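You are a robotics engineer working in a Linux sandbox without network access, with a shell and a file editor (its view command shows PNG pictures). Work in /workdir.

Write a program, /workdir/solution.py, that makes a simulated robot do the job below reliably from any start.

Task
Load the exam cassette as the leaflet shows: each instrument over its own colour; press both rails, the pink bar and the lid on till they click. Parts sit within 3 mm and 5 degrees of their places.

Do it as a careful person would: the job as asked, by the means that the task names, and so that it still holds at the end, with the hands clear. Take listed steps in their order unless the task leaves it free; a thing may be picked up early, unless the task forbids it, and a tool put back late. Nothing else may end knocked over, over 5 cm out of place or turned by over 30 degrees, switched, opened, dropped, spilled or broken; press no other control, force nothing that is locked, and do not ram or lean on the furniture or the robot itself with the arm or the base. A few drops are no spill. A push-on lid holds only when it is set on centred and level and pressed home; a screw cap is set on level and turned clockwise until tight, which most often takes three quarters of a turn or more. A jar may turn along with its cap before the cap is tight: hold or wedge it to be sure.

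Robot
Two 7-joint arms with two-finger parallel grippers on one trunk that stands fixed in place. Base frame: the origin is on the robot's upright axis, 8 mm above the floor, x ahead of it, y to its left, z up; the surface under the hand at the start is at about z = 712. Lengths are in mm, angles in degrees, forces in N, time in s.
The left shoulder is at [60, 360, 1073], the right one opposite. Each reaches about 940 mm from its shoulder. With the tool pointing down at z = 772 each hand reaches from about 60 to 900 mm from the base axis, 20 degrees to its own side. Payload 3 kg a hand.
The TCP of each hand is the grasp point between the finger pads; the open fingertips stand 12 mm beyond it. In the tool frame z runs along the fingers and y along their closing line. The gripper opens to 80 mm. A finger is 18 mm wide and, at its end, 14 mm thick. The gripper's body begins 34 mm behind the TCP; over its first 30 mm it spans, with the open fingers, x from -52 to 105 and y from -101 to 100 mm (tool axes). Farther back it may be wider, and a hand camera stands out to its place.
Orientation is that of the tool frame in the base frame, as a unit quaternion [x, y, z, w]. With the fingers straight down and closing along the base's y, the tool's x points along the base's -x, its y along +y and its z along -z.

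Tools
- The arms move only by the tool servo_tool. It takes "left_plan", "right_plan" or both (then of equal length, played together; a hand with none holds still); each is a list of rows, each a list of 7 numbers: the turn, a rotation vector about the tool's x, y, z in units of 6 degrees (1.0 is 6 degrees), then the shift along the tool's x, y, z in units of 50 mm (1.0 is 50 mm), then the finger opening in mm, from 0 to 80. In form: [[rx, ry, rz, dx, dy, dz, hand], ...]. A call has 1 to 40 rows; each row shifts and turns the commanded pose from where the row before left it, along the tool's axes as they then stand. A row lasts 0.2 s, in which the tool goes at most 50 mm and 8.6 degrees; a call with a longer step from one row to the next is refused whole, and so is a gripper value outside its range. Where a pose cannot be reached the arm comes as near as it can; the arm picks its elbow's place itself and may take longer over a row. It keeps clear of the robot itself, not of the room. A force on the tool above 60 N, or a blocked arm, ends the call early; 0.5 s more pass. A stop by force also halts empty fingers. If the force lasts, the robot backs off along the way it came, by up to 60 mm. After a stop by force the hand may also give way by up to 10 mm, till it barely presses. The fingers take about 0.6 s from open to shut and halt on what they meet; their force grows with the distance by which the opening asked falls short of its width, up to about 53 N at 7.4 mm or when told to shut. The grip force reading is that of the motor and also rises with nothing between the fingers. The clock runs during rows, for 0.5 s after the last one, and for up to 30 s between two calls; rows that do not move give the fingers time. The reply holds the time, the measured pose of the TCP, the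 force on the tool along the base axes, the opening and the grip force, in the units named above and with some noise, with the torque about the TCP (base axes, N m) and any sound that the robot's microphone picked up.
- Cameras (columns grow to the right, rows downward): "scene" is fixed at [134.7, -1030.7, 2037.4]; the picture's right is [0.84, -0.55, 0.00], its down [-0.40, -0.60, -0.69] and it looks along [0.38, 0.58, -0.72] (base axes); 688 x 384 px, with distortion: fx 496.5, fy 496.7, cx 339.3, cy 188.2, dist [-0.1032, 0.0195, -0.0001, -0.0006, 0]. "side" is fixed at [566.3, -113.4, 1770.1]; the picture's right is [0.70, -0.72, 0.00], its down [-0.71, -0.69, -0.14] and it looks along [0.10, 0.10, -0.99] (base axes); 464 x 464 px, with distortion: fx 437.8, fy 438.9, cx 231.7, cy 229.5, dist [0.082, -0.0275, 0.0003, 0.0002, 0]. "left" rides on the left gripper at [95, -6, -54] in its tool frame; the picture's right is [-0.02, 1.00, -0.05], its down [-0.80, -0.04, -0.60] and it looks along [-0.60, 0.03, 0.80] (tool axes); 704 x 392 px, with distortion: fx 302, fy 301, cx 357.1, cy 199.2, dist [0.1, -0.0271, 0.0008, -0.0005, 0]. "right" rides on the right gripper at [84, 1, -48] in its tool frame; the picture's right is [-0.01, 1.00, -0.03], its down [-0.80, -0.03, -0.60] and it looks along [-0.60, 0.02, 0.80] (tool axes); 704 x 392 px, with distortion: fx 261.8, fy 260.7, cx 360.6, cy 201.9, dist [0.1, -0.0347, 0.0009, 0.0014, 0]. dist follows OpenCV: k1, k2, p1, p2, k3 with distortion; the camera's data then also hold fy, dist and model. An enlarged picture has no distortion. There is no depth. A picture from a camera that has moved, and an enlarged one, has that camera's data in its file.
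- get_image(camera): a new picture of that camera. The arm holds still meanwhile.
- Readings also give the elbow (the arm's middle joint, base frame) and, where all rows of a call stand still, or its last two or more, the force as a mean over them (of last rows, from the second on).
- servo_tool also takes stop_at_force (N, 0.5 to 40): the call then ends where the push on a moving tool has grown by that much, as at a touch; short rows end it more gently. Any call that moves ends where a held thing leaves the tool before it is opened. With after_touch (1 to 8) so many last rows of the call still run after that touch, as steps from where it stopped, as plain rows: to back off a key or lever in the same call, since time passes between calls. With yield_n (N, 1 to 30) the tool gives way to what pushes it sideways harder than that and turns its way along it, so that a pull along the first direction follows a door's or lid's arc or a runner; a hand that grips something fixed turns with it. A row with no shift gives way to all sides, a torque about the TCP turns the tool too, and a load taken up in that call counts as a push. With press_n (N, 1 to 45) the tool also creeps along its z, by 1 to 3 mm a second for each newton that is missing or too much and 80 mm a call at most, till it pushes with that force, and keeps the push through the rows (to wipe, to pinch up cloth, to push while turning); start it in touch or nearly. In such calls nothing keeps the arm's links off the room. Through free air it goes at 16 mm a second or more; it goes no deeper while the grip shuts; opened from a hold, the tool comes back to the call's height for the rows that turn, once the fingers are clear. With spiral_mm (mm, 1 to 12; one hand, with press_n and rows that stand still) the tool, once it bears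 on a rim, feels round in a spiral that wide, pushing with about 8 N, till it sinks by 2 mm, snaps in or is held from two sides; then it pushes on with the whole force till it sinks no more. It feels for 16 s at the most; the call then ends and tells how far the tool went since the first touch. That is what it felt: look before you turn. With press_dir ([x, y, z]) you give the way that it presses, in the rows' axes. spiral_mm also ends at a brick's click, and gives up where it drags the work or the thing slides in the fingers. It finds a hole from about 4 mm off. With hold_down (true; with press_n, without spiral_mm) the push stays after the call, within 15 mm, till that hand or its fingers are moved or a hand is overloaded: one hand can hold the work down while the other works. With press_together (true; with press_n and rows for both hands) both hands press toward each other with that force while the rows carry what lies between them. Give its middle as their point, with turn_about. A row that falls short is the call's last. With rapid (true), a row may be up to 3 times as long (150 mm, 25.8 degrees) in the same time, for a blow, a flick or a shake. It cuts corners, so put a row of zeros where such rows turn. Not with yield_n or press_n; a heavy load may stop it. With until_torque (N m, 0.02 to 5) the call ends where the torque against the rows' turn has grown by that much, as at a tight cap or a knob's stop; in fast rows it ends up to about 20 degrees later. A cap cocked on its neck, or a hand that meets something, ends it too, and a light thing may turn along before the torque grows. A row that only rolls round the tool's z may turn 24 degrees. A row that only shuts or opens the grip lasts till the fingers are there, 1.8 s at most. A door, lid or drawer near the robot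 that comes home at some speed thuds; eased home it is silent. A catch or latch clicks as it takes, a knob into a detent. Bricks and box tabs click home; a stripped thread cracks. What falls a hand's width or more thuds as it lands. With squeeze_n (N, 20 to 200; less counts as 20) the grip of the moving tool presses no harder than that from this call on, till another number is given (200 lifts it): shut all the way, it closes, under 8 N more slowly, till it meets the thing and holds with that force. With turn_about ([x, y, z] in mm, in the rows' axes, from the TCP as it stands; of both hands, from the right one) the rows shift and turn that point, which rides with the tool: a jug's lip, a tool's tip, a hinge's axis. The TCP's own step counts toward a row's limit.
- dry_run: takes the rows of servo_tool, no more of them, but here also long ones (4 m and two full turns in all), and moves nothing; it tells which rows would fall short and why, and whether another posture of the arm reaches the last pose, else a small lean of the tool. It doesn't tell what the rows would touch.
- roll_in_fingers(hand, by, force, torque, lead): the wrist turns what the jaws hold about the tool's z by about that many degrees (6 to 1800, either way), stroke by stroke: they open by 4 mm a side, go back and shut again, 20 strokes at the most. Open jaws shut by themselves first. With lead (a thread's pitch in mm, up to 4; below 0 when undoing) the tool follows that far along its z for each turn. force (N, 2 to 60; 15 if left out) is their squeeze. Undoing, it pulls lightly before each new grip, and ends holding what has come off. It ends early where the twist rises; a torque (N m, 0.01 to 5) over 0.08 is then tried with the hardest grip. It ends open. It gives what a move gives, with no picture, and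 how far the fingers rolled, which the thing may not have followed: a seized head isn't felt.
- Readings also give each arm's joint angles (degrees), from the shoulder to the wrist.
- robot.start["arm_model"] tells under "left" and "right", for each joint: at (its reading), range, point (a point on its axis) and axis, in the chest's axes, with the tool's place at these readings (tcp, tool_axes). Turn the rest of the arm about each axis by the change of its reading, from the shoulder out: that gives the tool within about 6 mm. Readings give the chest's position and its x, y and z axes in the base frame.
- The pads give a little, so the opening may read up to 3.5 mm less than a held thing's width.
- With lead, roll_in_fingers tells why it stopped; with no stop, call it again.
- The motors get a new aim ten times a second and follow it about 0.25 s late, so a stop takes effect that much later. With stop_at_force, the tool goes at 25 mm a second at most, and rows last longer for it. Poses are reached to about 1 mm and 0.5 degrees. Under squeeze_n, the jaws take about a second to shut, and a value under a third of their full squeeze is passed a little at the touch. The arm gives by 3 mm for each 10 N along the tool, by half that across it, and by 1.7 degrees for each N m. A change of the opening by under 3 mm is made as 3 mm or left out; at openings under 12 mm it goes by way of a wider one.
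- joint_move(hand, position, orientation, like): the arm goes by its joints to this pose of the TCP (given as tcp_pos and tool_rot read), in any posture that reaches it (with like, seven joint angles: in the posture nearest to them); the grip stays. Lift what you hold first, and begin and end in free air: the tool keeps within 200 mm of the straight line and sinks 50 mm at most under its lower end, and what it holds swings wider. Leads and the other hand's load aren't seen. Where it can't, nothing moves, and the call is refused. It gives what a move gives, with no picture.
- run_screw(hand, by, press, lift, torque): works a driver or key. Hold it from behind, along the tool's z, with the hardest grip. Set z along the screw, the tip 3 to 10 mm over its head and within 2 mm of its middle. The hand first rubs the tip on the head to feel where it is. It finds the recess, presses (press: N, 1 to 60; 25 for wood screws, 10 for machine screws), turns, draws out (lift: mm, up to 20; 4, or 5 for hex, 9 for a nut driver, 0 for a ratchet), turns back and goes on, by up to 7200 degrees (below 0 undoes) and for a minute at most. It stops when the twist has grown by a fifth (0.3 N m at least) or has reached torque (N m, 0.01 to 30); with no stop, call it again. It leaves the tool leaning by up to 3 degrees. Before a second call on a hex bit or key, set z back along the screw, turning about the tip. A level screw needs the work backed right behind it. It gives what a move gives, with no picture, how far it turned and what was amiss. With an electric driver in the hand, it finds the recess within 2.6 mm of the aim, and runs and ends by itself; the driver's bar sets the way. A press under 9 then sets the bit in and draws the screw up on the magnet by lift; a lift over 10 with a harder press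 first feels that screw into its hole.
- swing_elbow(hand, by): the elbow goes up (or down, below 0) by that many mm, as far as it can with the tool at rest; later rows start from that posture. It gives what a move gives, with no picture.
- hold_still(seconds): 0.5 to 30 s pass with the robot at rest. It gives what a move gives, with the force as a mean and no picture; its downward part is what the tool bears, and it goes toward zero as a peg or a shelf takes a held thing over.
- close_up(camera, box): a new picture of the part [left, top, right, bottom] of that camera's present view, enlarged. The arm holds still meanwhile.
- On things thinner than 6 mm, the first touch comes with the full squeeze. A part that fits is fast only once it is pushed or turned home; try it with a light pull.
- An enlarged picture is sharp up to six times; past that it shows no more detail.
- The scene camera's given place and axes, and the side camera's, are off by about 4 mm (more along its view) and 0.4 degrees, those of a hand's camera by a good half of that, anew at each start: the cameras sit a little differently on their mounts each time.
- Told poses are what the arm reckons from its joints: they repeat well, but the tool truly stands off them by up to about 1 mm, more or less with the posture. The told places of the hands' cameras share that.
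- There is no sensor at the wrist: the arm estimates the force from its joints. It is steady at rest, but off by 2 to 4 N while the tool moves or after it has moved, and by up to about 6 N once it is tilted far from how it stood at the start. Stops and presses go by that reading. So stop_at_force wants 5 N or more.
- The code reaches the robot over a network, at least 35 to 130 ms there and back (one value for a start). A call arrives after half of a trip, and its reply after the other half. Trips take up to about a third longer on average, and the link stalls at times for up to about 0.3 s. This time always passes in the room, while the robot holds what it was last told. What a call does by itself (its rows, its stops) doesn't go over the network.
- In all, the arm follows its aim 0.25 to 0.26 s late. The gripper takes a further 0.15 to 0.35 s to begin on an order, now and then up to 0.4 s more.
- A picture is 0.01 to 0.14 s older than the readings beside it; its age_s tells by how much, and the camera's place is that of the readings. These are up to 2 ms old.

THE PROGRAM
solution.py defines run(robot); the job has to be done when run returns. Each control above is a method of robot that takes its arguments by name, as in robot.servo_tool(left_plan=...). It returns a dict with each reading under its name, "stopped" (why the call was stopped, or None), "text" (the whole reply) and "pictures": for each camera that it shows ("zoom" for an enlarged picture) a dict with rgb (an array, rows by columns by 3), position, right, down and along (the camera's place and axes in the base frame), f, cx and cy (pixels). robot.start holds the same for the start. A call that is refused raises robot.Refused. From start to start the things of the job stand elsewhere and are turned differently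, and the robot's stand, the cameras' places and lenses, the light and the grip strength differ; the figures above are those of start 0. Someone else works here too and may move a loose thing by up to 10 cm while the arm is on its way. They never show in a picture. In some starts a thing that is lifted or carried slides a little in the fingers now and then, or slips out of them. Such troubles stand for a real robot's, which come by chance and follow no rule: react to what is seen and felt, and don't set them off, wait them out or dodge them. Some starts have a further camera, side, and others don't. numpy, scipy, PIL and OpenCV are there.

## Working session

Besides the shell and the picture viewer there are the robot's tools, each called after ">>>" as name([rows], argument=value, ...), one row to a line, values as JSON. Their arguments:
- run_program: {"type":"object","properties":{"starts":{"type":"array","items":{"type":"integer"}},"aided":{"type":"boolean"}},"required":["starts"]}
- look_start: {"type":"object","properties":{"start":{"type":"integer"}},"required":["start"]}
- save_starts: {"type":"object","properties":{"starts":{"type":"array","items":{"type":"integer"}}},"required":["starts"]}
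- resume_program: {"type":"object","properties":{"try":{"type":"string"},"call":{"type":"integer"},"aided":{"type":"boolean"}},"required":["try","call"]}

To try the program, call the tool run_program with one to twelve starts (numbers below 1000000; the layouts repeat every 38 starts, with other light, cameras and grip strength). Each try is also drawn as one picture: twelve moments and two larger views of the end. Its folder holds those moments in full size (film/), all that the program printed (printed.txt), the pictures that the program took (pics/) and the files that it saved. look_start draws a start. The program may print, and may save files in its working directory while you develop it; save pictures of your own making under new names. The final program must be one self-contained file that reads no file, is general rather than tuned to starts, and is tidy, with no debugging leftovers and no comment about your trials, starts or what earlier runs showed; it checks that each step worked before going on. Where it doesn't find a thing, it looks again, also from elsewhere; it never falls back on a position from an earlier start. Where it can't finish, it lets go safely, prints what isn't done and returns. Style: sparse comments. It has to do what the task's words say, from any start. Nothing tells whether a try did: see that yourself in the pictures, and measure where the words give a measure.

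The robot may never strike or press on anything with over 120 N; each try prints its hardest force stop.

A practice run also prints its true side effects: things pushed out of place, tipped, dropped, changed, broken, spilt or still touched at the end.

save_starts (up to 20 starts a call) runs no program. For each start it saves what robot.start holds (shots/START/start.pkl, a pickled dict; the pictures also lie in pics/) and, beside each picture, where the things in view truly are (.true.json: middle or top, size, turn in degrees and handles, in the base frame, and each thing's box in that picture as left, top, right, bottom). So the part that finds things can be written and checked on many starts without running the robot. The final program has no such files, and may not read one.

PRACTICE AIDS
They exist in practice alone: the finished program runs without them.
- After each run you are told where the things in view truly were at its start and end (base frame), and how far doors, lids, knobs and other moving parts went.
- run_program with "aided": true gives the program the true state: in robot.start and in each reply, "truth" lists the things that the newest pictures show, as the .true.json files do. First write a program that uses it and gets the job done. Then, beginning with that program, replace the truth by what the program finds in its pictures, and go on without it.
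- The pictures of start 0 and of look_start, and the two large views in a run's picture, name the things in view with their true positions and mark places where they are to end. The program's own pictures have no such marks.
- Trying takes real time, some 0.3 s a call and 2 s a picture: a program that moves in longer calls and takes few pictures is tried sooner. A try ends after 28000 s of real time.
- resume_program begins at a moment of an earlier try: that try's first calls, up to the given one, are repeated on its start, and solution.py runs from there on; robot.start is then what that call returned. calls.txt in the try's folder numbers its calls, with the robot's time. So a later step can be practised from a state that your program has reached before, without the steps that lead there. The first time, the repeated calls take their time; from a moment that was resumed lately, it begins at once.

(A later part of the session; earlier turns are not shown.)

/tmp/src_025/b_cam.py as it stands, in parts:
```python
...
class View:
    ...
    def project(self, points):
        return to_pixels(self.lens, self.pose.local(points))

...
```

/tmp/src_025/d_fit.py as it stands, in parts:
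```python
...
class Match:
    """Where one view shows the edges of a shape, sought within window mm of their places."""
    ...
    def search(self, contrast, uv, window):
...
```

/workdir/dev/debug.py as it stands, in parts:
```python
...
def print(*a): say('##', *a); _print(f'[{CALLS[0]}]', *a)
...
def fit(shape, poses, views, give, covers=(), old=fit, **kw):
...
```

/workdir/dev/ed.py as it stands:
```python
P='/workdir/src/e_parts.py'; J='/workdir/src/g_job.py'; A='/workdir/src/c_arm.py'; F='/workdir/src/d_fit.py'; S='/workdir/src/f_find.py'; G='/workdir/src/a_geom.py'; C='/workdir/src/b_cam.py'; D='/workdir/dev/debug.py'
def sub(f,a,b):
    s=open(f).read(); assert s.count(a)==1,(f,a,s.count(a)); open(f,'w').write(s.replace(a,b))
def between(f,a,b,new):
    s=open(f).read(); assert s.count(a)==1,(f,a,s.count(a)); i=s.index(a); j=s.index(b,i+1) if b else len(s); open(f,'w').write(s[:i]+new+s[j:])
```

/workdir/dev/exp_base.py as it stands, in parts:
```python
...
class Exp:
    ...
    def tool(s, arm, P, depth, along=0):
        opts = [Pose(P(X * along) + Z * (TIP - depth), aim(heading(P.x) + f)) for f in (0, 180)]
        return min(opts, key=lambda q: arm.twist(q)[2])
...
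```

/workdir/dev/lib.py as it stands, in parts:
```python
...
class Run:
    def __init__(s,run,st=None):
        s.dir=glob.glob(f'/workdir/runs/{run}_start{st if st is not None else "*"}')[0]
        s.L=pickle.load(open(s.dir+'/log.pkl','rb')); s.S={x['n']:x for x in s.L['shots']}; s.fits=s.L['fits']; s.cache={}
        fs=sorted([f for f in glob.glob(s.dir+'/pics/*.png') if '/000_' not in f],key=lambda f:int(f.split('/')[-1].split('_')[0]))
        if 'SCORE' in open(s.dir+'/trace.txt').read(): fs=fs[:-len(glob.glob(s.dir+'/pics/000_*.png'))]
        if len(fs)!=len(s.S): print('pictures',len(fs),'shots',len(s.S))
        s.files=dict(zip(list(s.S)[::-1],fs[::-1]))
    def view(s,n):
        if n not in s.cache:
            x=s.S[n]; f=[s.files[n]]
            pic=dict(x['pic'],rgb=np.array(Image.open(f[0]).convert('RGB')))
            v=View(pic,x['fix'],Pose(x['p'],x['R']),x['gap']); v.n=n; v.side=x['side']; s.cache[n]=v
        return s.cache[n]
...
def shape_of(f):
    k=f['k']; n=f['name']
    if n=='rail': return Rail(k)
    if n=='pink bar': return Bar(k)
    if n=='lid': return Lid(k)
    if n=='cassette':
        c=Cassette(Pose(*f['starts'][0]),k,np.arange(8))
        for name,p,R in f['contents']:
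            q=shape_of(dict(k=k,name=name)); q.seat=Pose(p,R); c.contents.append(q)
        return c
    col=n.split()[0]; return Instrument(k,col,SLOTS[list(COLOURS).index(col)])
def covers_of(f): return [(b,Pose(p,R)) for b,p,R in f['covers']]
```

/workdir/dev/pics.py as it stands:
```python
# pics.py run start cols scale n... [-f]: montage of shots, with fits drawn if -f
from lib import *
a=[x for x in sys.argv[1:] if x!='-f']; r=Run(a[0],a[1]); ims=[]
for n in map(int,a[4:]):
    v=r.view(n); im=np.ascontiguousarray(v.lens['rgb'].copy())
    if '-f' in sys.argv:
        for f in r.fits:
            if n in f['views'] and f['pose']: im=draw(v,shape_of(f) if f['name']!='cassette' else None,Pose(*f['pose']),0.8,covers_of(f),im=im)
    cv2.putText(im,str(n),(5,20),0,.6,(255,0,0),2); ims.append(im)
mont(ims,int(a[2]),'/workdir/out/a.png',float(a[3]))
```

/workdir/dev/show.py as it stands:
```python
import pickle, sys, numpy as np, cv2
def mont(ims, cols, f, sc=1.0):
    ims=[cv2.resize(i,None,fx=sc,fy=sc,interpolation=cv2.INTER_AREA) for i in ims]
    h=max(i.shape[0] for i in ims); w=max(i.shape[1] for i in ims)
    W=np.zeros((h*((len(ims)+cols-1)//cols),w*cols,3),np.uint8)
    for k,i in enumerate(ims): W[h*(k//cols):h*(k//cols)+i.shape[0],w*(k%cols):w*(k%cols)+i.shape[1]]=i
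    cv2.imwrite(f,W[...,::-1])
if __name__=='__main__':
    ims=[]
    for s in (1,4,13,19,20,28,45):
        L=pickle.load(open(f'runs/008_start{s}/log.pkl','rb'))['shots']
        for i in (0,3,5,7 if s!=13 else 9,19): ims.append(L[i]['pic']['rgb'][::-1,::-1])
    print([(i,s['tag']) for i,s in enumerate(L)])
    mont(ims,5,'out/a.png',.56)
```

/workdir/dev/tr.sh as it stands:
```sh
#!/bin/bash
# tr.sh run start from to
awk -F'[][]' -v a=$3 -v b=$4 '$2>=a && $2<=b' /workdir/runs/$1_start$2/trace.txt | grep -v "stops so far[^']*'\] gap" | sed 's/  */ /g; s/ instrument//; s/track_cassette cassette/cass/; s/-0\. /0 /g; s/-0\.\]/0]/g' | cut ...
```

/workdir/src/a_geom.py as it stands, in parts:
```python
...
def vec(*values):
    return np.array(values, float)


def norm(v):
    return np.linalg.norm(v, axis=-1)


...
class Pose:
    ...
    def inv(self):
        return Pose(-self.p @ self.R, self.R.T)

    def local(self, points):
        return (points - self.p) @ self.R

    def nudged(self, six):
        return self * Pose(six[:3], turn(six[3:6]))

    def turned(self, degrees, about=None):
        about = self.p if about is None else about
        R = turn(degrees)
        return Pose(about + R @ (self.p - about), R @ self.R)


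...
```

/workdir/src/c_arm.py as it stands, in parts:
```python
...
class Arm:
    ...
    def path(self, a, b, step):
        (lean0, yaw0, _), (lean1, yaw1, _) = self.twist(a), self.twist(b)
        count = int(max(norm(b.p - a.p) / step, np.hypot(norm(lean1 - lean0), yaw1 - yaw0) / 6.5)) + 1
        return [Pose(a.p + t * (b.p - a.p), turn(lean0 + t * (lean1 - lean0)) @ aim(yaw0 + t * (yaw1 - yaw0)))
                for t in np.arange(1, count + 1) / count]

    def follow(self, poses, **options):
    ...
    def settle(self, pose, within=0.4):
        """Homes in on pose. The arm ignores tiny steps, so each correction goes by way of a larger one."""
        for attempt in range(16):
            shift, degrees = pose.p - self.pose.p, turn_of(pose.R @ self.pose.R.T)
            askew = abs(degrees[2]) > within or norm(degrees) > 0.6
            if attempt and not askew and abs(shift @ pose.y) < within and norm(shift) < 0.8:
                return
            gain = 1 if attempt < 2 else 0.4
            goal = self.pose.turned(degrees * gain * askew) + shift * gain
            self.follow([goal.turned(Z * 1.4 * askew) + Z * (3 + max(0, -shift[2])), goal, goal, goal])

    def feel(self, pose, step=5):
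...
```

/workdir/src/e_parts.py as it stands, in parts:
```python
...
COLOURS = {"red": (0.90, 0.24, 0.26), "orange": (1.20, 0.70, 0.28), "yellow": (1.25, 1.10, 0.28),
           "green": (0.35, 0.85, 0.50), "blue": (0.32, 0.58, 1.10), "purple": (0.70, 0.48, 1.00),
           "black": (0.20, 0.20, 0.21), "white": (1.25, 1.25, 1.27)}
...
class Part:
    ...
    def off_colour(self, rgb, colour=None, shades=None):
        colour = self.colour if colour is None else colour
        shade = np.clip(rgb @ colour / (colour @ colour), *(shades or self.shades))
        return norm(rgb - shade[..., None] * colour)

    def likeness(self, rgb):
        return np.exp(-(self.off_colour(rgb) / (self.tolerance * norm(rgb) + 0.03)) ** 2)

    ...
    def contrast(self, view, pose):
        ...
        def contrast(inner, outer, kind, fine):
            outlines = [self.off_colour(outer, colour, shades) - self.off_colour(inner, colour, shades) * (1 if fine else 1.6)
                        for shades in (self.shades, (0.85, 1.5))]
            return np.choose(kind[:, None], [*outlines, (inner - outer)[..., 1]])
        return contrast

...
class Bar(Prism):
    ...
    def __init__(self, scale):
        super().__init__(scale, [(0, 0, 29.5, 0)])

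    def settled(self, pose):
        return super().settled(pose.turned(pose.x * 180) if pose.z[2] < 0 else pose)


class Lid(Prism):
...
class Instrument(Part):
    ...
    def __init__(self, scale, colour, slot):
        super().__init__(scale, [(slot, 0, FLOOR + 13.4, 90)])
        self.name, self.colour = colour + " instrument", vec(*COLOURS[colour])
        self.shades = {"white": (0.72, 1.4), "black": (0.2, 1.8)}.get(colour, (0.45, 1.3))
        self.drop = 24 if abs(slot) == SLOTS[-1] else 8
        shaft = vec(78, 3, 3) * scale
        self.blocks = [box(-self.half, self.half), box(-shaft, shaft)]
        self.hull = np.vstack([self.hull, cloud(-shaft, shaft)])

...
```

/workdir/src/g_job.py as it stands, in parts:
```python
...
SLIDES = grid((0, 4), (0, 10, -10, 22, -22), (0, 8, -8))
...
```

View /workdir/out/a.png

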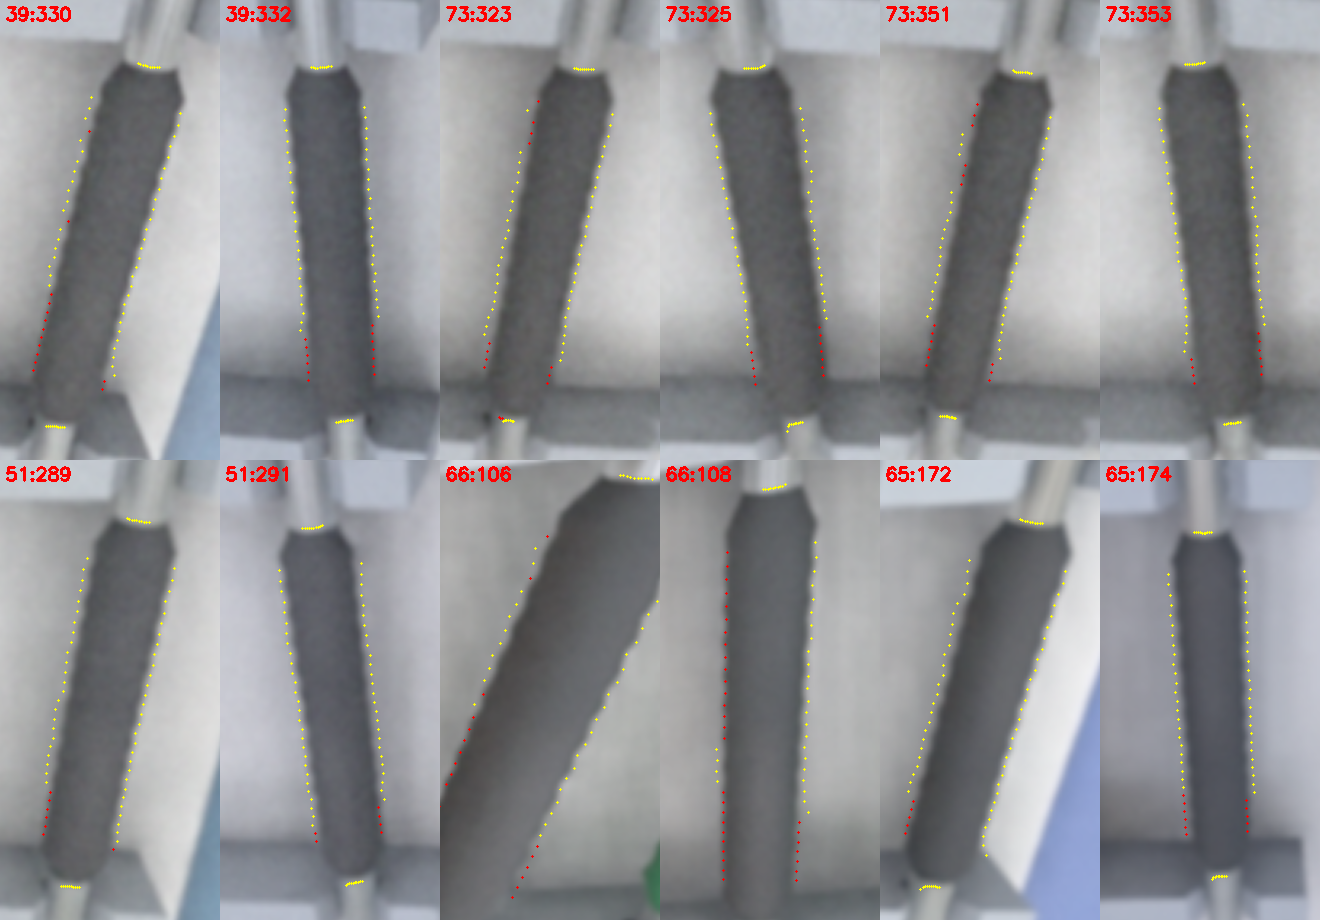

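```bash
cd /workdir/dev; export OMP_NUM_THREADS=1; cat > e4.py <<'E'
from ed import *
sub(P, '''            return np.choose(kind[:, None], [*outlines, (inner - outer)[..., 1]])
''', '''            inside = self.likeness(inner, colour) > 0.3
            inside = inside.any(1, keepdims=True) if fine else inside
            return np.choose(kind[:, None], [*outlines, (inner - outer)[..., 1]]) * inside
''')
sub(P, '''    def likeness(self, rgb):
        return np.exp(-(self.off_colour(rgb) /''', '''    def likeness(self, rgb, colour=None):
        return np.exp(-(self.off_colour(rgb, colour) /''')
sub(P, '''colour + " instrument", vec(*COLOURS[colour])
        self.shades = {"white": (0.72, 1.4), "black": (0.2, 1.8)}''', '''colour + " instrument", vec(*COLOURS[colour]) * (1.6 if colour == "black" else 1)
        self.shades = {"white": (0.72, 1.4), "black": (0.12, 1.12)}''')
sub(A, '''            self.follow([goal.turned(Z * 1.4 * askew) + Z * (3 + max(0, -shift[2])), goal, goal, goal])
''', '''            detour = goal.turned(Z * 1.4 * askew) + Z * (3 + max(0, -shift[2]))
            self.follow(self.path(self.pose, detour, 30) + [goal] * 3)
''')
E
python3 e4.py; cat > refit.py <<'E'
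# refit.py name who runs...
from lib import *
from multiprocessing import Pool
name,who=sys.argv[1:3]
def one(d):
    run,st=d.split('/')[-1].split('_start'); r=Run(run,st); out=[]
    for f in r.fits:
        if 'give' not in f or not re.search(name,f['name']) or not re.search(who,f['who']) or not f['starts'] or any(n not in r.files for n in f['views']): continue
        V=[r.view(n) for n in f['views']]; S=[Pose(*x) for x in f['starts']]
        if f['who']=='check_hold': T=V[0].tool; S=[T.nudged([x,0,z,0,p,0])*T.inv()*S[0] for z,p,x in SLIDES]
        p,sh=fit(shape_of(f),S,V,f['give'],covers_of(f),**f['kw'])
        d=norm(p.p-f['pose'][0]) if p and f['pose'] else -1
        out.append((f['name'][:5],f['who'],f['share'],sh,d,f'{run}:{st}:{f["views"][-1]}',S[0].local(p.p).round(1) if p else 0))
        r.cache.clear()
    return out
if __name__=='__main__':
    R=sum(Pool(2).map(one,sorted(d for x in sys.argv[3:] for d in glob.glob(f'/workdir/runs/{x}_start*'))),[])
    for key in sorted({x[:2] for x in R}):
        a=np.array([x[2:5] for x in R if x[:2]==key and x[2]>.45]).reshape(-1,3)
        if len(a): print(key,len(a),'old',np.percentile(a[:,0],[0,10,50]).round(2),'new',np.percentile(a[:,1],[0,10,50]).round(2),'moved',np.percentile(a[:,2],[50,90]).round(2))
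    for x in R:
        if max(x[2:4])>.45 and (x[4]>2 or x[3]<x[2]-.12 or x[3]<.62): print(x[0],x[1],x[5],f'{x[2]:.2f}->{x[3]:.2f} d={x[4]:.1f}',x[6])
E
time python3 refit.py . . 025 027
```

```text
('black', 'inspect') 48 old [0.49 0.53 0.59] new [0.35 0.91 0.98] moved [0.93 2.23]
('black', 'pick') 12 old [0.51 0.58 0.72] new [0.75 0.78 0.86] moved [0.5  0.95]
('blue ', 'inspect') 23 old [0.99 0.99 1.  ] new [0.99 0.99 1.  ] moved [0. 0.]
('blue ', 'pick') 12 old [0.92 0.95 0.98] new [0.92 0.95 0.98] moved [0. 0.]
('casse', 'track_cassette') 508 old [0.5  0.68 0.87] new [0.44 0.62 0.84] moved [0.01 0.04]
('green', 'inspect') 21 old [0.97 0.99 1.  ] new [0.97 0.99 1.  ] moved [0. 0.]
('green', 'pick') 12 old [0.91 0.95 0.99] new [0.91 0.95 0.99] moved [0. 0.]
('lid', 'check_hold') 10 old [0.71 0.73 0.76] new [0.72 0.73 0.77] moved [0.   0.02]
('lid', 'inspect') 43 old [0.83 0.89 0.91] new [0.83 0.89 0.91] moved [0. 0.]
('lid', 'pick') 10 old [0.76 0.81 0.84] new [0.76 0.81 0.84] moved [0. 0.]
('orang', 'inspect') 12 old [0.96 0.98 0.99] new [0.96 0.98 0.99] moved [0. 0.]
('orang', 'pick') 12 old [0.94 0.94 0.96] new [0.94 0.94 0.96] moved [0. 0.]
('pink ', 'check_hold') 45 old [0.68 0.75 0.83] new [0.68 0.74 0.82] moved [0.   9.75]
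('pink ', 'inspect') 59 old [0.77 0.84 0.98] new [0.77 0.84 0.98] moved [0. 0.]
('pink ', 'pick') 32 old [0.7  0.87 1.  ] new [0.7  0.87 1.  ] moved [0. 0.]
('purpl', 'inspect') 36 old [0.97 0.99 1.  ] new [0.97 0.99 1.  ] moved [0. 0.]
('purpl', 'pick') 12 old [0.88 0.9  0.96] new [0.88 0.9  0.96] moved [0. 0.]
('rail', 'check_hold') 68 old [0.64 0.78 0.83] new [0.67 0.77 0.83] moved [0.   0.05]
('rail', 'inspect') 111 old [0.62 0.77 0.83] new [0.62 0.77 0.84] moved [0.   0.01]
('rail', 'pick') 35 old [0.65 0.88 0.94] new [0.63 0.88 0.94] moved [0. 0.]
('red i', 'inspect') 17 old [0.98 0.99 1.  ] new [0.98 0.99 1.  ] moved [0. 0.]
('red i', 'pick') 12 old [0.91 0.95 0.97] new [0.91 0.95 0.97] moved [0. 0.]
('white', 'inspect') 42 old [0.74 0.79 0.94] new [0.74 0.79 0.94] moved [0.   0.02]
('white', 'pick') 12 old [0.82 0.85 0.91] new [0.82 0.85 0.91] moved [0. 0.]
('yello', 'inspect') 12 old [0.98 0.98 0.99] new [0.98 0.98 0.99] moved [0. 0.]
('yello', 'pick') 12 old [0.92 0.93 0.96] new [0.92 0.93 0.96] moved [0. 0.]
casse track_cassette 025:46:278 0.93->0.79 d=0.0 [ 0.1 -0.3  0. ]
casse track_cassette 025:46:302 0.91->0.78 d=0.0 [-0.1  0.2  0. ]
casse track_cassette 025:46:352 0.68->0.60 d=0.0 [-0.1  0.7  0. ]
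casse track_cassette 025:51:501 0.70->0.61 d=0.1 [-0.1  0.5 -0. ]
casse track_cassette 025:51:505 0.65->0.59 d=0.1 [-0.  -0.1 -0. ]
casse track_cassette 025:51:509 0.67->0.61 d=0.0 [-0.1  0.1  0. ]
casse track_cassette 025:51:571 0.71->0.62 d=0.1 [0.4 2.  0. ]
black inspect 025:53:252 0.56->0.99 d=2.1 [-0.2  0.4  0.7]
casse track_cassette 025:53:314 0.68->0.58 d=0.0 [ 0.1 -0.6  0. ]
casse track_cassette 025:53:337 0.66->0.55 d=0.0 [-0.1 -0.4  0. ]
casse track_cassette 025:53:348 0.68->0.52 d=0.1 [-0.4  0.4  0. ]
casse track_cassette 025:53:350 0.85->0.70 d=0.0 [ 0.2 -0.4 -0. ]
casse track_cassette 025:53:363 0.69->0.55 d=0.0 [0.  1.1 0. ]
casse track_cassette 025:53:367 0.69->0.60 d=0.0 [ 0.6 -0.3 -0. ]
casse track_cassette 025:53:371 0.67->0.56 d=0.0 [-0.4  0.2 -0. ]
casse track_cassette 025:53:387 0.63->0.48 d=0.1 [ 0.5 -1.4 -0. ]
casse track_cassette 025:54:288 0.91->0.78 d=0.1 [-0.   0.2 -0. ]
casse track_cassette 025:54:357 0.72->0.61 d=0.0 [-0.1 -0.3 -0. ]
pink  check_hold 025:54:378 0.74->0.89 d=9.0 [ 8.  0. -2.]
pink  check_hold 025:54:382 0.77->0.80 d=6.1 [ 4.1  0.1 -5.3]
rail inspect 025:57:98 0.62->0.62 d=0.0 [-1.6 -0.4 -7.8]
casse track_cassette 025:57:326 0.71->0.61 d=0.0 [ 0.9 -0.4 -0. ]
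casse track_cassette 025:57:355 0.70->0.57 d=0.1 [ 1.  -1.4 -0. ]
casse track_cassette 025:57:359 0.67->0.60 d=0.1 [-0.4 -0.1 -0. ]
casse track_cassette 025:57:363 0.68->0.60 d=0.0 [ 0.3 -0.1 -0. ]
casse track_cassette 025:61:59 0.56->0.56 d=0.0 [-0.8  0.6  0. ]
casse track_cassette 025:61:247 0.59->0.53 d=0.0 [-0.3 -0.2 -0. ]
casse track_cassette 025:61:280 0.64->0.59 d=0.0 [ 0.1  0.2 -0. ]
casse track_cassette 025:61:282 0.62->0.51 d=0.0 [-0.1 -0.  -0. ]
casse track_cassette 025:61:297 0.63->0.61 d=0.1 [ 0.  -0.1 -0. ]
casse track_cassette 025:61:310 0.87->0.69 d=0.0 [-0.   0.5 -0. ]
casse track_cassette 025:61:319 0.65->0.60 d=0.1 [ 0.1 -0.8 -0. ]
casse track_cassette 025:61:330 0.60->0.56 d=0.0 [-0.   0.2 -0. ]
casse track_cassette 025:61:332 0.76->0.57 d=0.0 [ 0.2  0.4 -0. ]
casse track_cassette 025:61:344 0.67->0.59 d=0.0 [ 0.1 -0.  -0. ]
casse track_cassette 025:61:355 0.62->0.53 d=0.0 [-0.2 -0.5 -0. ]
casse track_cassette 025:61:357 0.82->0.66 d=0.1 [ 0.3  0.4 -0. ]
casse track_cassette 025:61:364 0.59->0.55 d=0.1 [-0.5 -0.6 -0. ]
casse track_cassette 025:61:376 0.50->0.44 d=0.1 [ 0.3  0.1 -0. ]
casse track_cassette 025:61:378 0.78->0.58 d=0.1 [0.1 0.5 0. ]
casse track_cassette 025:61:388 0.56->0.47 d=0.1 [-0.1  1.7  0. ]
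casse track_cassette 025:61:392 0.61->0.52 d=0.0 [ 0.5 -0.4  0. ]
casse track_cassette 025:61:396 0.61->0.53 d=0.0 [-0.6  0.4  0. ]
casse track_cassette 025:61:410 0.61->0.48 d=0.0 [ 0.2 -0.5 -0. ]
casse track_cassette 025:61:456 0.60->0.52 d=0.1 [0.5 0.4 0. ]
casse track_cassette 025:70:347 0.79->0.65 d=0.0 [-0.   0.6  0. ]
casse track_cassette 025:70:349 0.88->0.74 d=0.1 [ 0.1 -0.8 -0. ]
casse track_cassette 025:70:362 0.64->0.57 d=0.1 [ 1.7 -0.6  0. ]
casse track_cassette 027:38:370 0.66->0.58 d=0.0 [-0.4  0.3 -0. ]
casse track_cassette 027:38:395 0.66->0.59 d=0.0 [-0.2  0.7  0. ]
casse track_cassette 027:38:399 0.66->0.58 d=0.1 [ 0.3 -0.4 -0. ]
casse track_cassette 027:38:403 0.67->0.59 d=0.0 [-0.1  0.3 -0. ]
casse track_cassette 027:39:223 0.98->0.82 d=0.0 [ 0.1 -0.  -0. ]
black inspect 027:39:239 0.54->0.93 d=2.4 [-1.7 -0.1  1.2]
casse track_cassette 027:39:248 0.90->0.72 d=0.0 [-0.1  0.4  0. ]
black inspect 027:39:336 0.53->0.35 d=87.1 [ 14.8 -82.3  -2.1]
black inspect 027:39:368 0.51->0.41 d=64.9 [62.1 -1.   0.7]
casse track_cassette 027:39:416 0.71->0.61 d=0.1 [ 0.3 -0.2 -0. ]
casse track_cassette 027:39:450 0.64->0.57 d=0.0 [ 0.4 -0.4 -0. ]
casse track_cassette 027:39:454 0.63->0.55 d=0.1 [ 0.1 -0.1 -0. ]
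pink  check_hold 027:39:465 0.85->0.74 d=19.1 [ 0.5  0.  12. ]
pink  check_hold 027:39:483 0.75->0.74 d=19.1 [ 0.3  0.1 11.6]
pink  check_hold 027:39:488 0.86->0.80 d=10.2 [8.4 0.1 6. ]
pink  check_hold 027:39:506 0.75->0.70 d=12.2 [ 0.2 -0.   0.1]
black pick 027:51:293 0.51->0.88 d=2.1 [1.6 0.4 0. ]
casse track_cassette 027:51:339 0.69->0.60 d=0.0 [-0.1  0.8  0. ]
casse track_cassette 027:51:343 0.67->0.61 d=0.1 [-0.4 -0.2  0. ]
casse track_cassette 027:51:359 0.67->0.61 d=0.0 [-0.  -1.7 -0. ]
casse track_cassette 027:65:280 0.93->0.81 d=0.1 [-0.1 -0.   0. ]
casse track_cassette 027:65:344 0.70->0.61 d=0.0 [-0.4  0.5 -0. ]
black inspect 027:66:100 0.51->0.54 d=15.0 [ 4.1 -4.1 -6.7]
black inspect 027:66:112 0.66->0.53 d=19.6 [-13.2  71.8  -4.8]
casse track_cassette 027:73:148 0.95->0.81 d=0.0 [ 1.8 -0.2 -0. ]
black inspect 027:73:203 0.49->0.92 d=2.1 [-4.1  1.   1.5]
black inspect 027:73:282 0.56->0.98 d=2.0 [-4.   1.1  1.4]
casse track_cassette 027:73:454 0.70->0.60 d=0.0 [ 0.1 -0.2 -0. ]
casse track_cassette 027:73:465 0.70->0.59 d=0.0 [-0.2  0.5  0. ]
casse track_cassette 027:73:489 0.69->0.54 d=0.0 [ 0.3  0.1 -0. ]
casse track_cassette 027:73:497 0.66->0.56 d=0.0 [-0.4  0.4 -0. ]
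pink  check_hold 027:73:514 0.81->0.78 d=12.9 [-10.4  -0.1  -2.6]
casse track_cassette 027:73:534 0.65->0.50 d=0.1 [ 0.4 -0.  -0. ]
real	1m26.121s
user	2m36.559s
sys	0m1.136s
```

```bash
cd /workdir/dev; export OMP_NUM_THREADS=1; cat > barend.py <<'E'
from lib import *
ims=[]
for d in sorted(d for x in sys.argv[1:] for d in glob.glob(f'/workdir/runs/{x}_start*')):
    run,st=d.split('/')[-1].split('_start'); r=Run(run,st); last=None
    for f in r.fits:
        if f['name']=='pink bar' and f['who']=='check_hold' and last['who']=='pick' and f['views'][0]>200:
            v=r.view(f['views'][0]); sh=shape_of(f); S=Pose(*f['starts'][0])
            P,share=fit(sh,[S],[v],f['give'],**f['kw'])
            e=1 if S.x@v.tool.x>0 else -1
            c=v.project(P(X*e*(sh.half[0]-12))); s=2.2
            M=np.array([[s,0,110-c[0]*s],[0,s,130-c[1]*s]]); im=cv2.warpAffine(np.clip(v.rgb**.8*190,0,255).astype(np.uint8),M,(220,300),flags=cv2.INTER_CUBIC)
            mt=Match(v,sh,P,.8)
            for a_,b,ok in zip(v.project(P(mt.points)),mt.target,mt.found):
                cv2.circle(im,tuple((M@[*a_,1]).astype(int)),1,(0,0,255) if ok else (255,0,0),-1)
                if ok: cv2.circle(im,tuple((M@[*b,1]).astype(int)),1,(255,255,0),-1)
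            cv2.putText(im,f'{st}:{v.n} {share:.2f}',(5,15),0,.5,(255,255,0),2); cv2.putText(im,f'{S.local(P.p).round(1)}',(5,290),0,.5,(255,255,0),2); ims.append(im)
        last=f
mont(ims[:18],6,'/workdir/out/a.png',1)
E
python3 barend.py 024 025 027
```

```text
(no output)
```

View /workdir/out/a.png

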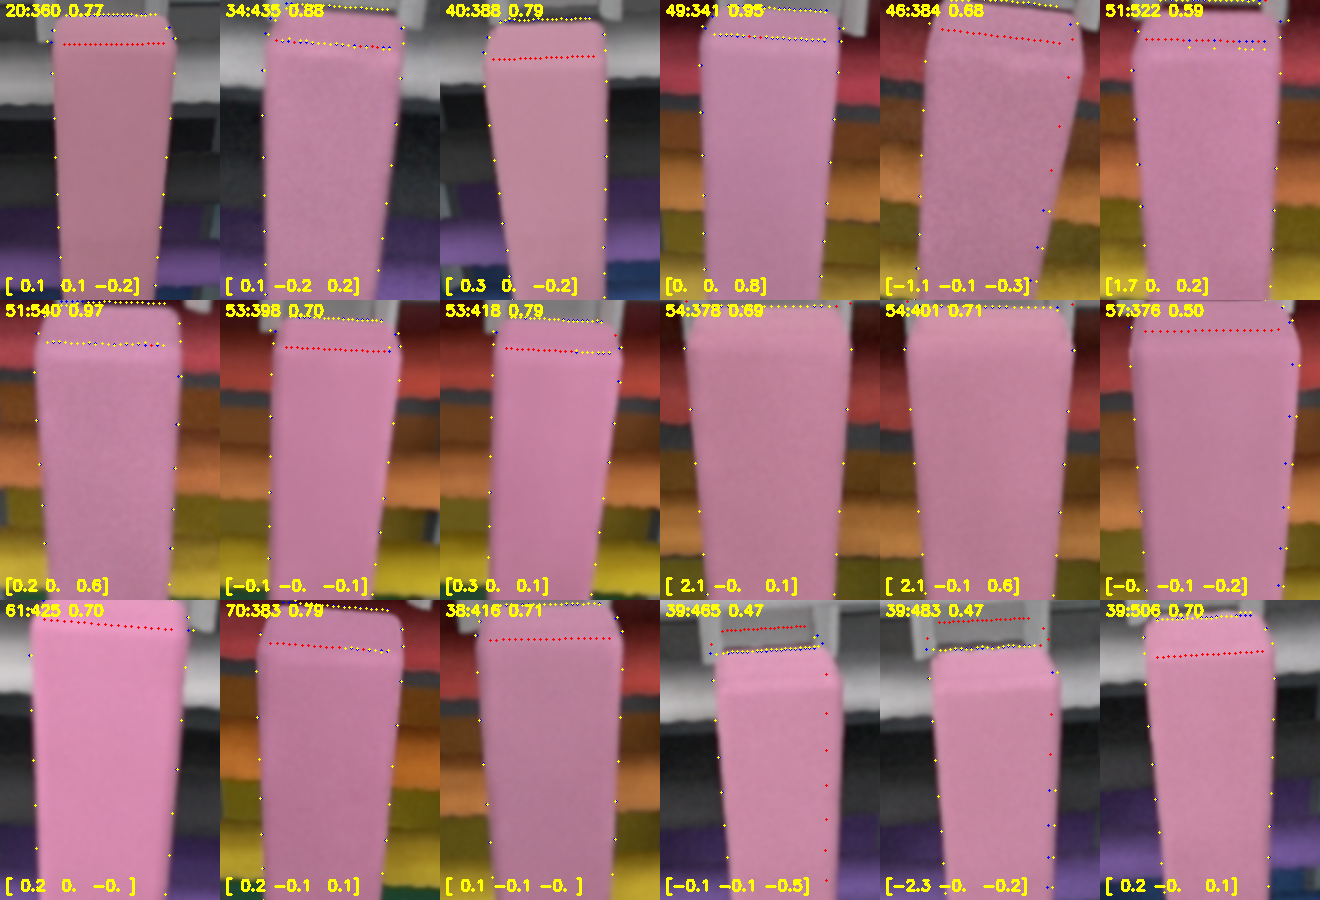

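```bash
cd /workdir/dev; export OMP_NUM_THREADS=1; cat > e5.py <<'E'
from ed import *
sub(P, '''            inside = self.likeness(inner, colour) > 0.3
            inside = inside.any(1, keepdims=True) if fine else inside
            return np.choose(kind[:, None], [*outlines, (inner - outer)[..., 1]]) * inside
''', '''            strength = np.choose(kind[:, None], [*outlines, (inner - outer)[..., 1]])
            return strength if fine else strength * (self.likeness(inner, colour) > 0.3)
''')
sub(P, '''        super().__init__(scale, [(0, 0, 29.5, 0)])
''', '''        super().__init__(scale, [(0, 0, 29.5, 0)])

    def edges(self, eye, up):
        rows = super().edges(eye, up)
        return rows[(rows[:, 9] != self.CREASE) | (abs(rows[:, 3]) > 0.5)]
''')
E
python3 e5.py;  python3 refit.py 'pink|rail|cass|lid' . 024 025 027 | cut -c1-140; sed -i 's/if max(x\[2:4\])>.45 and (/if "-a" in sys.argv or max(x[2:4])>.45 and (/' refit.py; python3 refit.py pink check_hold 024 025 027 -a | awk '{$1="";$2="";print}' | paste - - | cut -c1-140
```

```text
('casse', 'track_cassette') 666 old [0.5  0.68 0.87] new [0.52 0.68 0.87] moved [0.   0.01]
('lid', 'check_hold') 14 old [0.71 0.73 0.77] new [0.72 0.74 0.77] moved [0.   0.01]
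('lid', 'inspect') 59 old [0.83 0.89 0.91] new [0.83 0.89 0.91] moved [0. 0.]
('lid', 'pick') 14 old [0.76 0.82 0.85] new [0.76 0.82 0.85] moved [0. 0.]
('pink ', 'check_hold') 53 old [0.68 0.75 0.83] new [0.81 0.88 0.99] moved [0.77 9.19]
('pink ', 'inspect') 76 old [0.46 0.84 0.98] new [0.57 0.83 0.97] moved [0.   0.98]
('pink ', 'pick') 40 old [0.7  0.86 1.  ] new [0.71 0.96 1.  ] moved [0.11 1.2 ]
('rail', 'check_hold') 79 old [0.64 0.78 0.83] new [0.67 0.78 0.83] moved [0.   0.05]
('rail', 'inspect') 140 old [0.62 0.76 0.83] new [0.62 0.76 0.83] moved [0.   0.01]
('rail', 'pick') 44 old [0.65 0.84 0.91] new [0.63 0.84 0.91] moved [0. 0.]
casse track_cassette 024:34:446 0.62->0.62 d=0.0 [0.6 0.5 0. ]
pink  inspect 024:40:102 0.46->0.57 d=0.3 [ 4.4  6.9 -0.1]
casse track_cassette 024:40:175 0.56->0.57 d=0.1 [-0.5 -1.2 -0. ]
pink  check_hold 025:51:522 0.78->0.91 d=5.2 [1.8 0.  0.2]
pink  check_hold 025:53:398 0.81->1.00 d=9.3 [-0.1 -0.  -0.1]
pink  check_hold 025:54:382 0.77->1.00 d=10.4 [ 0.6 -0.2 -0.4]
pink  inspect 025:54:394 0.92->0.75 d=5.0 [-4.7 -0.6  2.9]
pink  check_hold 025:54:401 0.71->1.00 d=2.3 [-0.1 -0.1  0.6]
rail inspect 025:57:98 0.62->0.62 d=0.0 [-1.6 -0.4 -7.8]
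pink  check_hold 025:57:376 0.86->0.96 d=8.4 [ 0.6 -0.1  0. ]
casse track_cassette 025:61:59 0.56->0.56 d=0.0 [-0.8  0.6  0. ]
casse track_cassette 025:61:247 0.59->0.59 d=0.0 [-0.3 -0.2 -0. ]
casse track_cassette 025:61:330 0.60->0.61 d=0.0 [-0.   0.2 -0. ]
casse track_cassette 025:61:355 0.62->0.60 d=0.0 [-0.1 -0.5 -0. ]
casse track_cassette 025:61:364 0.59->0.62 d=0.1 [-0.5 -0.5 -0. ]
casse track_cassette 025:61:376 0.50->0.52 d=0.1 [ 0.3  0.  -0. ]
casse track_cassette 025:61:388 0.56->0.56 d=0.1 [-0.1  1.7  0. ]
casse track_cassette 025:61:392 0.61->0.61 d=0.0 [ 0.5 -0.3  0. ]
casse track_cassette 025:61:396 0.61->0.61 d=0.0 [-0.6  0.4  0. ]
casse track_cassette 025:61:410 0.61->0.60 d=0.0 [ 0.2 -0.5  0. ]
casse track_cassette 025:61:456 0.60->0.60 d=0.0 [0.5 0.4 0. ]
pink  check_hold 027:38:416 0.83->1.00 d=8.7 [ 0.1 -0.1 -0. ]
pink  check_hold 027:38:428 1.00->0.84 d=9.7 [-0.4 -0.  -0. ]
pink  check_hold 027:38:431 0.76->1.00 d=2.4 [ 0.6 -0.1  0.3]
pink  check_hold 027:39:465 0.85->1.00 d=8.3 [-0.4 -0.   0. ]
pink  check_hold 027:39:483 0.75->0.85 d=9.3 [-0.1  0.  -0. ]
pink  check_hold 027:39:506 0.75->1.00 d=12.2 [ 0.2 -0.   0.1]
pink  check_hold 027:39:508 0.79->0.84 d=5.3 [6.6 0.1 1.3]
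pink  check_hold 027:73:509 0.83->0.98 d=9.5 [ 0.4 -0.1  0. ]
pink  check_hold 027:73:514 0.81->0.88 d=5.0 [0.3 0.  0.1]
  'check_hold') 53 old [0.68 0.75 0.83] new [0.81 0.88 0.99] moved [0.77 9.19]	  024:20:52 0.76->0.97 d=0.0 [ 0.1 -0. -0.2]
  024:20:360 0.77->0.99 d=0.0 [ 0.1 0.1 -0.2]	  024:34:52 1.00->1.00 d=0.8 [ 0.5 0. -0.3]
  024:34:435 0.88->0.93 d=0.1 [ 0.1 -0.2 0.1]	  024:40:51 0.95->0.92 d=0.7 [ 0.8 0.1 -0.7]
  024:40:388 0.79->1.00 d=0.0 [ 0.3 0. -0.2]	  024:49:53 1.00->1.00 d=0.7 [-0.2 -0.1 0. ]
  024:49:341 0.95->0.98 d=0.7 [0.3 0. 0.1]	  025:46:384 0.81->0.95 d=0.3 [ 0. -0.2 -0.5]
  025:51:51 1.00->1.00 d=0.8 [ 0.6 0. -0.1]	  025:51:522 0.78->0.91 d=5.2 [1.8 0. 0.2]
  025:51:540 0.97->1.00 d=0.3 [0.3 0. 0.3]	  025:53:54 0.97->0.96 d=0.6 [-0.4 0. -0.1]
  025:53:398 0.81->1.00 d=9.3 [-0.1 -0. -0.1]	  025:53:418 0.79->0.98 d=0.2 [ 0.4 0. -0.1]
  025:54:53 0.76->1.00 d=0.0 [-0.1 -0. 0.2]	  025:54:378 0.74->0.97 d=1.4 [-0.1 -0. 0.1]
  025:54:382 0.77->1.00 d=10.4 [ 0.6 -0.2 -0.4]	  025:54:401 0.71->1.00 d=2.3 [-0.1 -0.1 0.6]
  025:54:405 0.75->1.00 d=0.0 [-2. -0.1 0.6]	  025:57:51 0.99->1.00 d=0.9 [-0.4 0.1 -0.3]
  025:57:376 0.86->0.96 d=8.4 [ 0.6 -0.1 0. ]	  025:57:383 0.99->0.98 d=0.6 [-5.8 -0. -1.5]
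  025:61:51 0.68->0.98 d=0.0 [ 0.4 0.1 -0.1]	  025:61:425 0.70->1.00 d=0.0 [ 0.2 0. -0. ]
  025:70:51 1.00->1.00 d=0.9 [-0. -0. -0.2]	  025:70:383 0.79->0.96 d=0.1 [ 0.2 -0.1 0. ]
  027:38:52 0.83->1.00 d=0.4 [ 0.5 -0.2 -0.3]	  027:38:416 0.83->1.00 d=8.7 [ 0.1 -0.1 -0. ]
  027:38:420 0.82->0.88 d=0.9 [-0.6 -0. 0.2]	  027:38:424 0.76->0.86 d=1.4 [-0. 0. 0.1]
  027:38:428 1.00->0.84 d=9.7 [-0.4 -0. -0. ]	  027:38:431 0.76->1.00 d=2.4 [ 0.6 -0.1 0.3]
  027:39:51 0.88->1.00 d=0.9 [0.2 0. 0.1]	  027:39:465 0.85->1.00 d=8.3 [-0.4 -0. 0. ]
  027:39:483 0.75->0.85 d=9.3 [-0.1 0. -0. ]	  027:39:488 0.86->0.81 d=0.9 [-1. 0. 0.1]
  027:39:506 0.75->1.00 d=12.2 [ 0.2 -0. 0.1]	  027:39:508 0.79->0.84 d=5.3 [6.6 0.1 1.3]
  027:51:51 1.00->1.00 d=0.4 [ 0.2 0.1 -0.1]	  027:51:374 0.86->1.00 d=0.2 [0.6 0.1 0.3]
  027:51:378 0.86->1.00 d=0.3 [0.2 0.1 0.2]	  027:51:382 0.80->0.98 d=0.0 [ 0. -0.1 -0. ]
  027:51:387 0.91->1.00 d=0.7 [-0. 0.1 -0. ]	  027:65:51 0.99->1.00 d=0.9 [ 0.5 0. -0.1]
  027:65:363 0.87->1.00 d=0.6 [ 0.1 -0.1 -0. ]	  027:73:53 0.94->0.90 d=0.4 [-0.5 -0.2 -0.2]
  027:73:509 0.83->0.98 d=9.5 [ 0.4 -0.1 0. ]	  027:73:514 0.81->0.88 d=5.0 [0.3 0. 0.1]
  027:73:518 0.83->0.88 d=1.5 [-1.4 -0. 0.1]	  027:73:522 0.83->0.88 d=1.7 [-0.3 0. -0.1]
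  027:73:527 1.00->1.00 d=1.4 [-7.3 -0. 0.6]	  027:73:545 0.88->0.94 d=0.6 [ 0.6 -0.1 0.1]
```

```bash
cd /workdir; export OMP_NUM_THREADS=1; dev/tr.sh 027 51 367 402 | grep -v fingers; dev/tr.sh 027 38 146 166 | grep -v fingers;  rm -f out/a.png; python3 dev/pics.py 027 51 2 0.9 374 387 -f; cp out/a.png out/b.png; python3 dev/pics.py 027 38 2 0.9 154 159 -f; python3 -c "
import cv2,numpy as np
cv2.imwrite('out/a.png',np.vstack([cv2.imread('out/b.png'),cv2.imread('out/a.png')]))"
```

```text
[367] fit inspect pink bar [365, 367] 0.99 x1 [-0.3 0.1 0 ] [ 1.9 0 0.1]
[367] seat_under pink bar False [-248.3 19.2 -22.4] [-0.4 0.3 1.4]
[367] pick pink bar [-247.2 -104. 5. ] yaw 181 tilt 0 strain 0.0 left lean 0 yaw -80 at [-29.7 0. 9.7]
[369] fit pick pink bar [369] 1.00 x1 [ 0.1 -0.6 0 ] [0 0 0.]
[371] feel left pick 0.3 [-0.1 0.3 0.3]
[374] fit check_hold pink bar [374] 0.86 x1 [0.5 0.1 0.5] [0 -0.4 0. ]
[374] fit cass [374] 0.93 x1 [-0.1 0.3 0. ] [0 0 0.1]
[375] settle 1 -0.28 -0.03 0.20 -0.23
[376] feel left set_on 15.8 STOP [ 0.3 0.5 15.8]
[378] fit check_hold pink bar [378] 0.86 x1 [0. 0.1 0.4] [0 0.2 0. ]
[378] fit cass [378] 0.95 x1 [0.1 0. 0. ] [0 0 0.]
[379] settle 1 -0.07 -0.13 -0.03 -0.23
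[380] feel left set_on 15.1 STOP [-0.2 -0.1 15.1]
[382] fit check_hold pink bar [382] 0.80 x1 [ 0. -0.1 0 ] [ 0. 0.1 -0.2]
[382] fit cass [382] 0.94 x1 [-0.3 0.2 0 ] [0 0 0.]
[384] settle 2 -0.12 0.05 -0.14 -0.02
[385] feel left set_on 8.2 STOP [1. 0.2 8.2]
[387] fit check_hold pink bar [387] 0.91 x1 [-0.3 0.1 0.6] [0 2. 0.1]
[387] fit cass [387] 0.92 x1 [ 0.3 -0.1 0 ] [0 0 0.]
[392] settle 5 -0.21 -0.00 0.19 -0.23
[393] feel left set_on 6.8 STOP [-0.3 0.7 6.8]
[394] press 12 -1.7 False [0.3, -1.0, 13.3]
[395] press 2 1.5 False [0.6, -0.2, 1.7]
[396] let_go pink bar [ -0.3 -123.2 31.5] yaw 180 tilt 0
[402] fit cass [400, 402] 0.69 x1 [-0.6 -0.7 0 ] [0 0. 0]
[402] fit inspect pink bar [400, 402] 0.90 x1 [-1.3 0.6 -3.1] [-0.9 0. -0.2]
[402] seat_under pink bar True [0.6 0.2 0.9] [-0.9 0.1 -0.2]
[147] fit inspect rail [145, 147] 0.71 x30 [ 0.1 0.8 -0.2] [1.9 0. 0. ]
[147] seat_under rail False [259.5 -20.3 -4.2] [2.1 0.1 0.2]
[147] pick rail [ 259.8 -107.4 8.8] yaw 180 tilt 2 strain 0.0 right lean 0 yaw 104 at [0 0 7.2]
[149] fit pick rail [149] 0.85 x1 [-0.1 -0.2 0. ] [0 0 -0.1]
[151] feel right pick -0.3 [-0.4 0. -0.3]
[154] fit check_hold rail [154] 0.64 x30 [ 4.1 -0.4 -2. ] [-0.3 -1.6 0. ]
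[154] fit cass [154] 0.95 x1 [ 0.1 0 0. ] [0 0 -0.1]
[156] settle 2 -0.37 0.05 -0.54 0.07
[157] feel right set_on 17.0 STOP [-0.7 -0.5 17. ]
[159] fit check_hold rail [159] 0.84 x1 [-3.3 0.4 2.3] [0 1.5 -0.2]
[159] fit cass [159] 0.95 x1 [-0.6 0.1 0 ] [0 0 0]
[163] settle 4 0.20 0.30 -0.59 -0.04
[164] feel right set_on -0.4 [ 0.3 0.2 -0.4]
[165] settle 1 0.27 -0.37 0.16 -0.04
[166] feel right set_on 8.3 STOP [0 0. 8.3]
```

View /workdir/out/a.png

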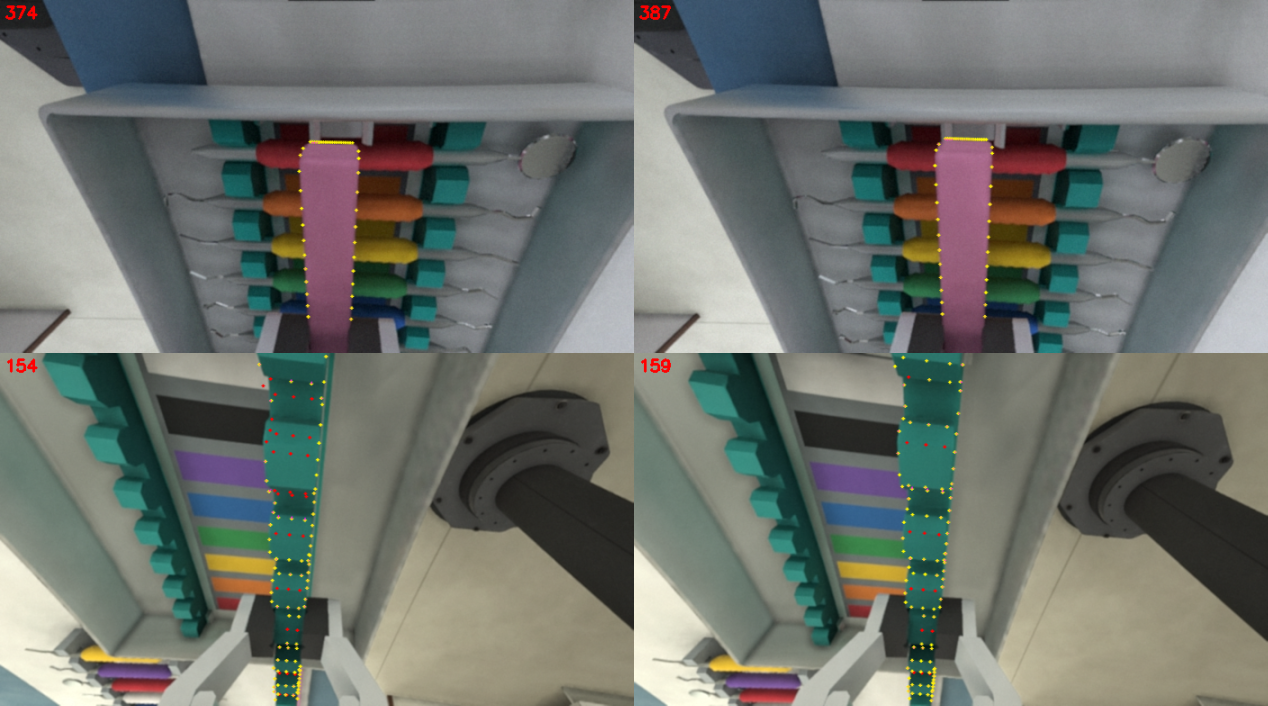

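```bash
cd /workdir; cat > dev/seton.py <<'E'
import sys,glob,re
for d in sorted(d for x in sys.argv[1:] for d in glob.glob(f'/workdir/runs/{x}_start*')):
    out=[]
    for l in open(d+'/trace.txt'):
        m=re.search(r'\] pick (rail|pink|lid).*(left|right) lean \d+ yaw (-?\d+) at \[ *(-?\d+)',l)
        if m: cur=f' | {m[1][0]}{m[2][0]}{"+" if int(m[3])>0 else "-"}'
        m=re.search(r'feel \w+ set_on (\S+) STOP',l)
        if m: out.append(cur+' '+m[1]); cur=''
        m=re.search(r'seat_under (rail|pink bar) True \[ *(\S+)',l)
        if m and out and not out[-1].endswith(')'): out.append(f'({m[2]})')
    print(d[-11:].replace('_start',':'),''.join(out))
E
python3 dev/seton.py 024 025 027
```

```text
024:20  | rr+ 4.2(-0.4) | rr+ 4.0(0.3) | pr+ 3.3(0.5) | lr- 4.1
024:34  | rr+ 4.5(-0.) | rr+ 4.2(-0.) | pr+ 5.8(0.7) | lr+ 6.6
024:40  | rr+ 5.3(-0.4) | rr+ 4.7(-0.) | pr+ 5.0(-0.3) | lr+ 4.8
024:49  | rr+ 4.2(-0.6) | rr+ 4.2(0.3) | pl- 5.5(-0.3) | lr- 4.1
025:46  | rl- 4.4(-0.2) | rr+ 3.9(-0.6) | pl- 6.3(0.1) | lr+ 3.9
025:51  | rr- 4.5(-0.) | rr+ 5.2(-0.4) | pl- 5.0(1.) | lr+ 4.8
025:53  | rl- 4.7(0.1) | rr+ 4.8(0.) | pl- 4.8 | pl- 5.4(-0.8) | lr+ 4.4
025:54  | rr+ 4.2(-0.2) | rl- 4.0(0.2) | pl- 8.1 5.1 | pl- 7.6 4.7(1.1) | lr+ 4.0
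025:57  | rr+ 4.1(-0.4) | rl- 3.9(-0.) | pl- 11.2 3.1(0.3) | lr+ 4.2
025:61  | rl- 4.2(0.9) | rr+ 9.7 5.6(0.7) | pr+ 6.1(0.9) | lr- 5.7
025:66 
025:70  | rl- 3.9(-0.1) | rr+ 5.2(0.3) | pl- 3.0(-0.1) | lr+ 4.9
027:38  | rr+ 4.4(0.4) | rr+ 17.0 8.3 8.7 6.5(-0.2) | pl- 7.5 8.1 7.9
027:39  | rr+ 5.3(-0.4) | rr+ 4.7(-0.) | pr+ 6.7 | pr+ 7.9 4.3
027:51  | rr+ 4.7(0.) | rr+ 4.8(0.2) | pl- 15.8 15.1 8.2 6.8(0.6) | lr+ 4.6
027:65  | rr+ 22.6(0.1) | rr+ 2.6(0.2) | pr+ 6.6(0.2) | lr+ 4.9
027:66 
027:73  | rr+ 4.4(0.2) | rr+ 4.9(-0.3) | pl- 9.0 11.2 7.4 8.8 | pl- 5.0(-0.5) | lr- 4.0
```

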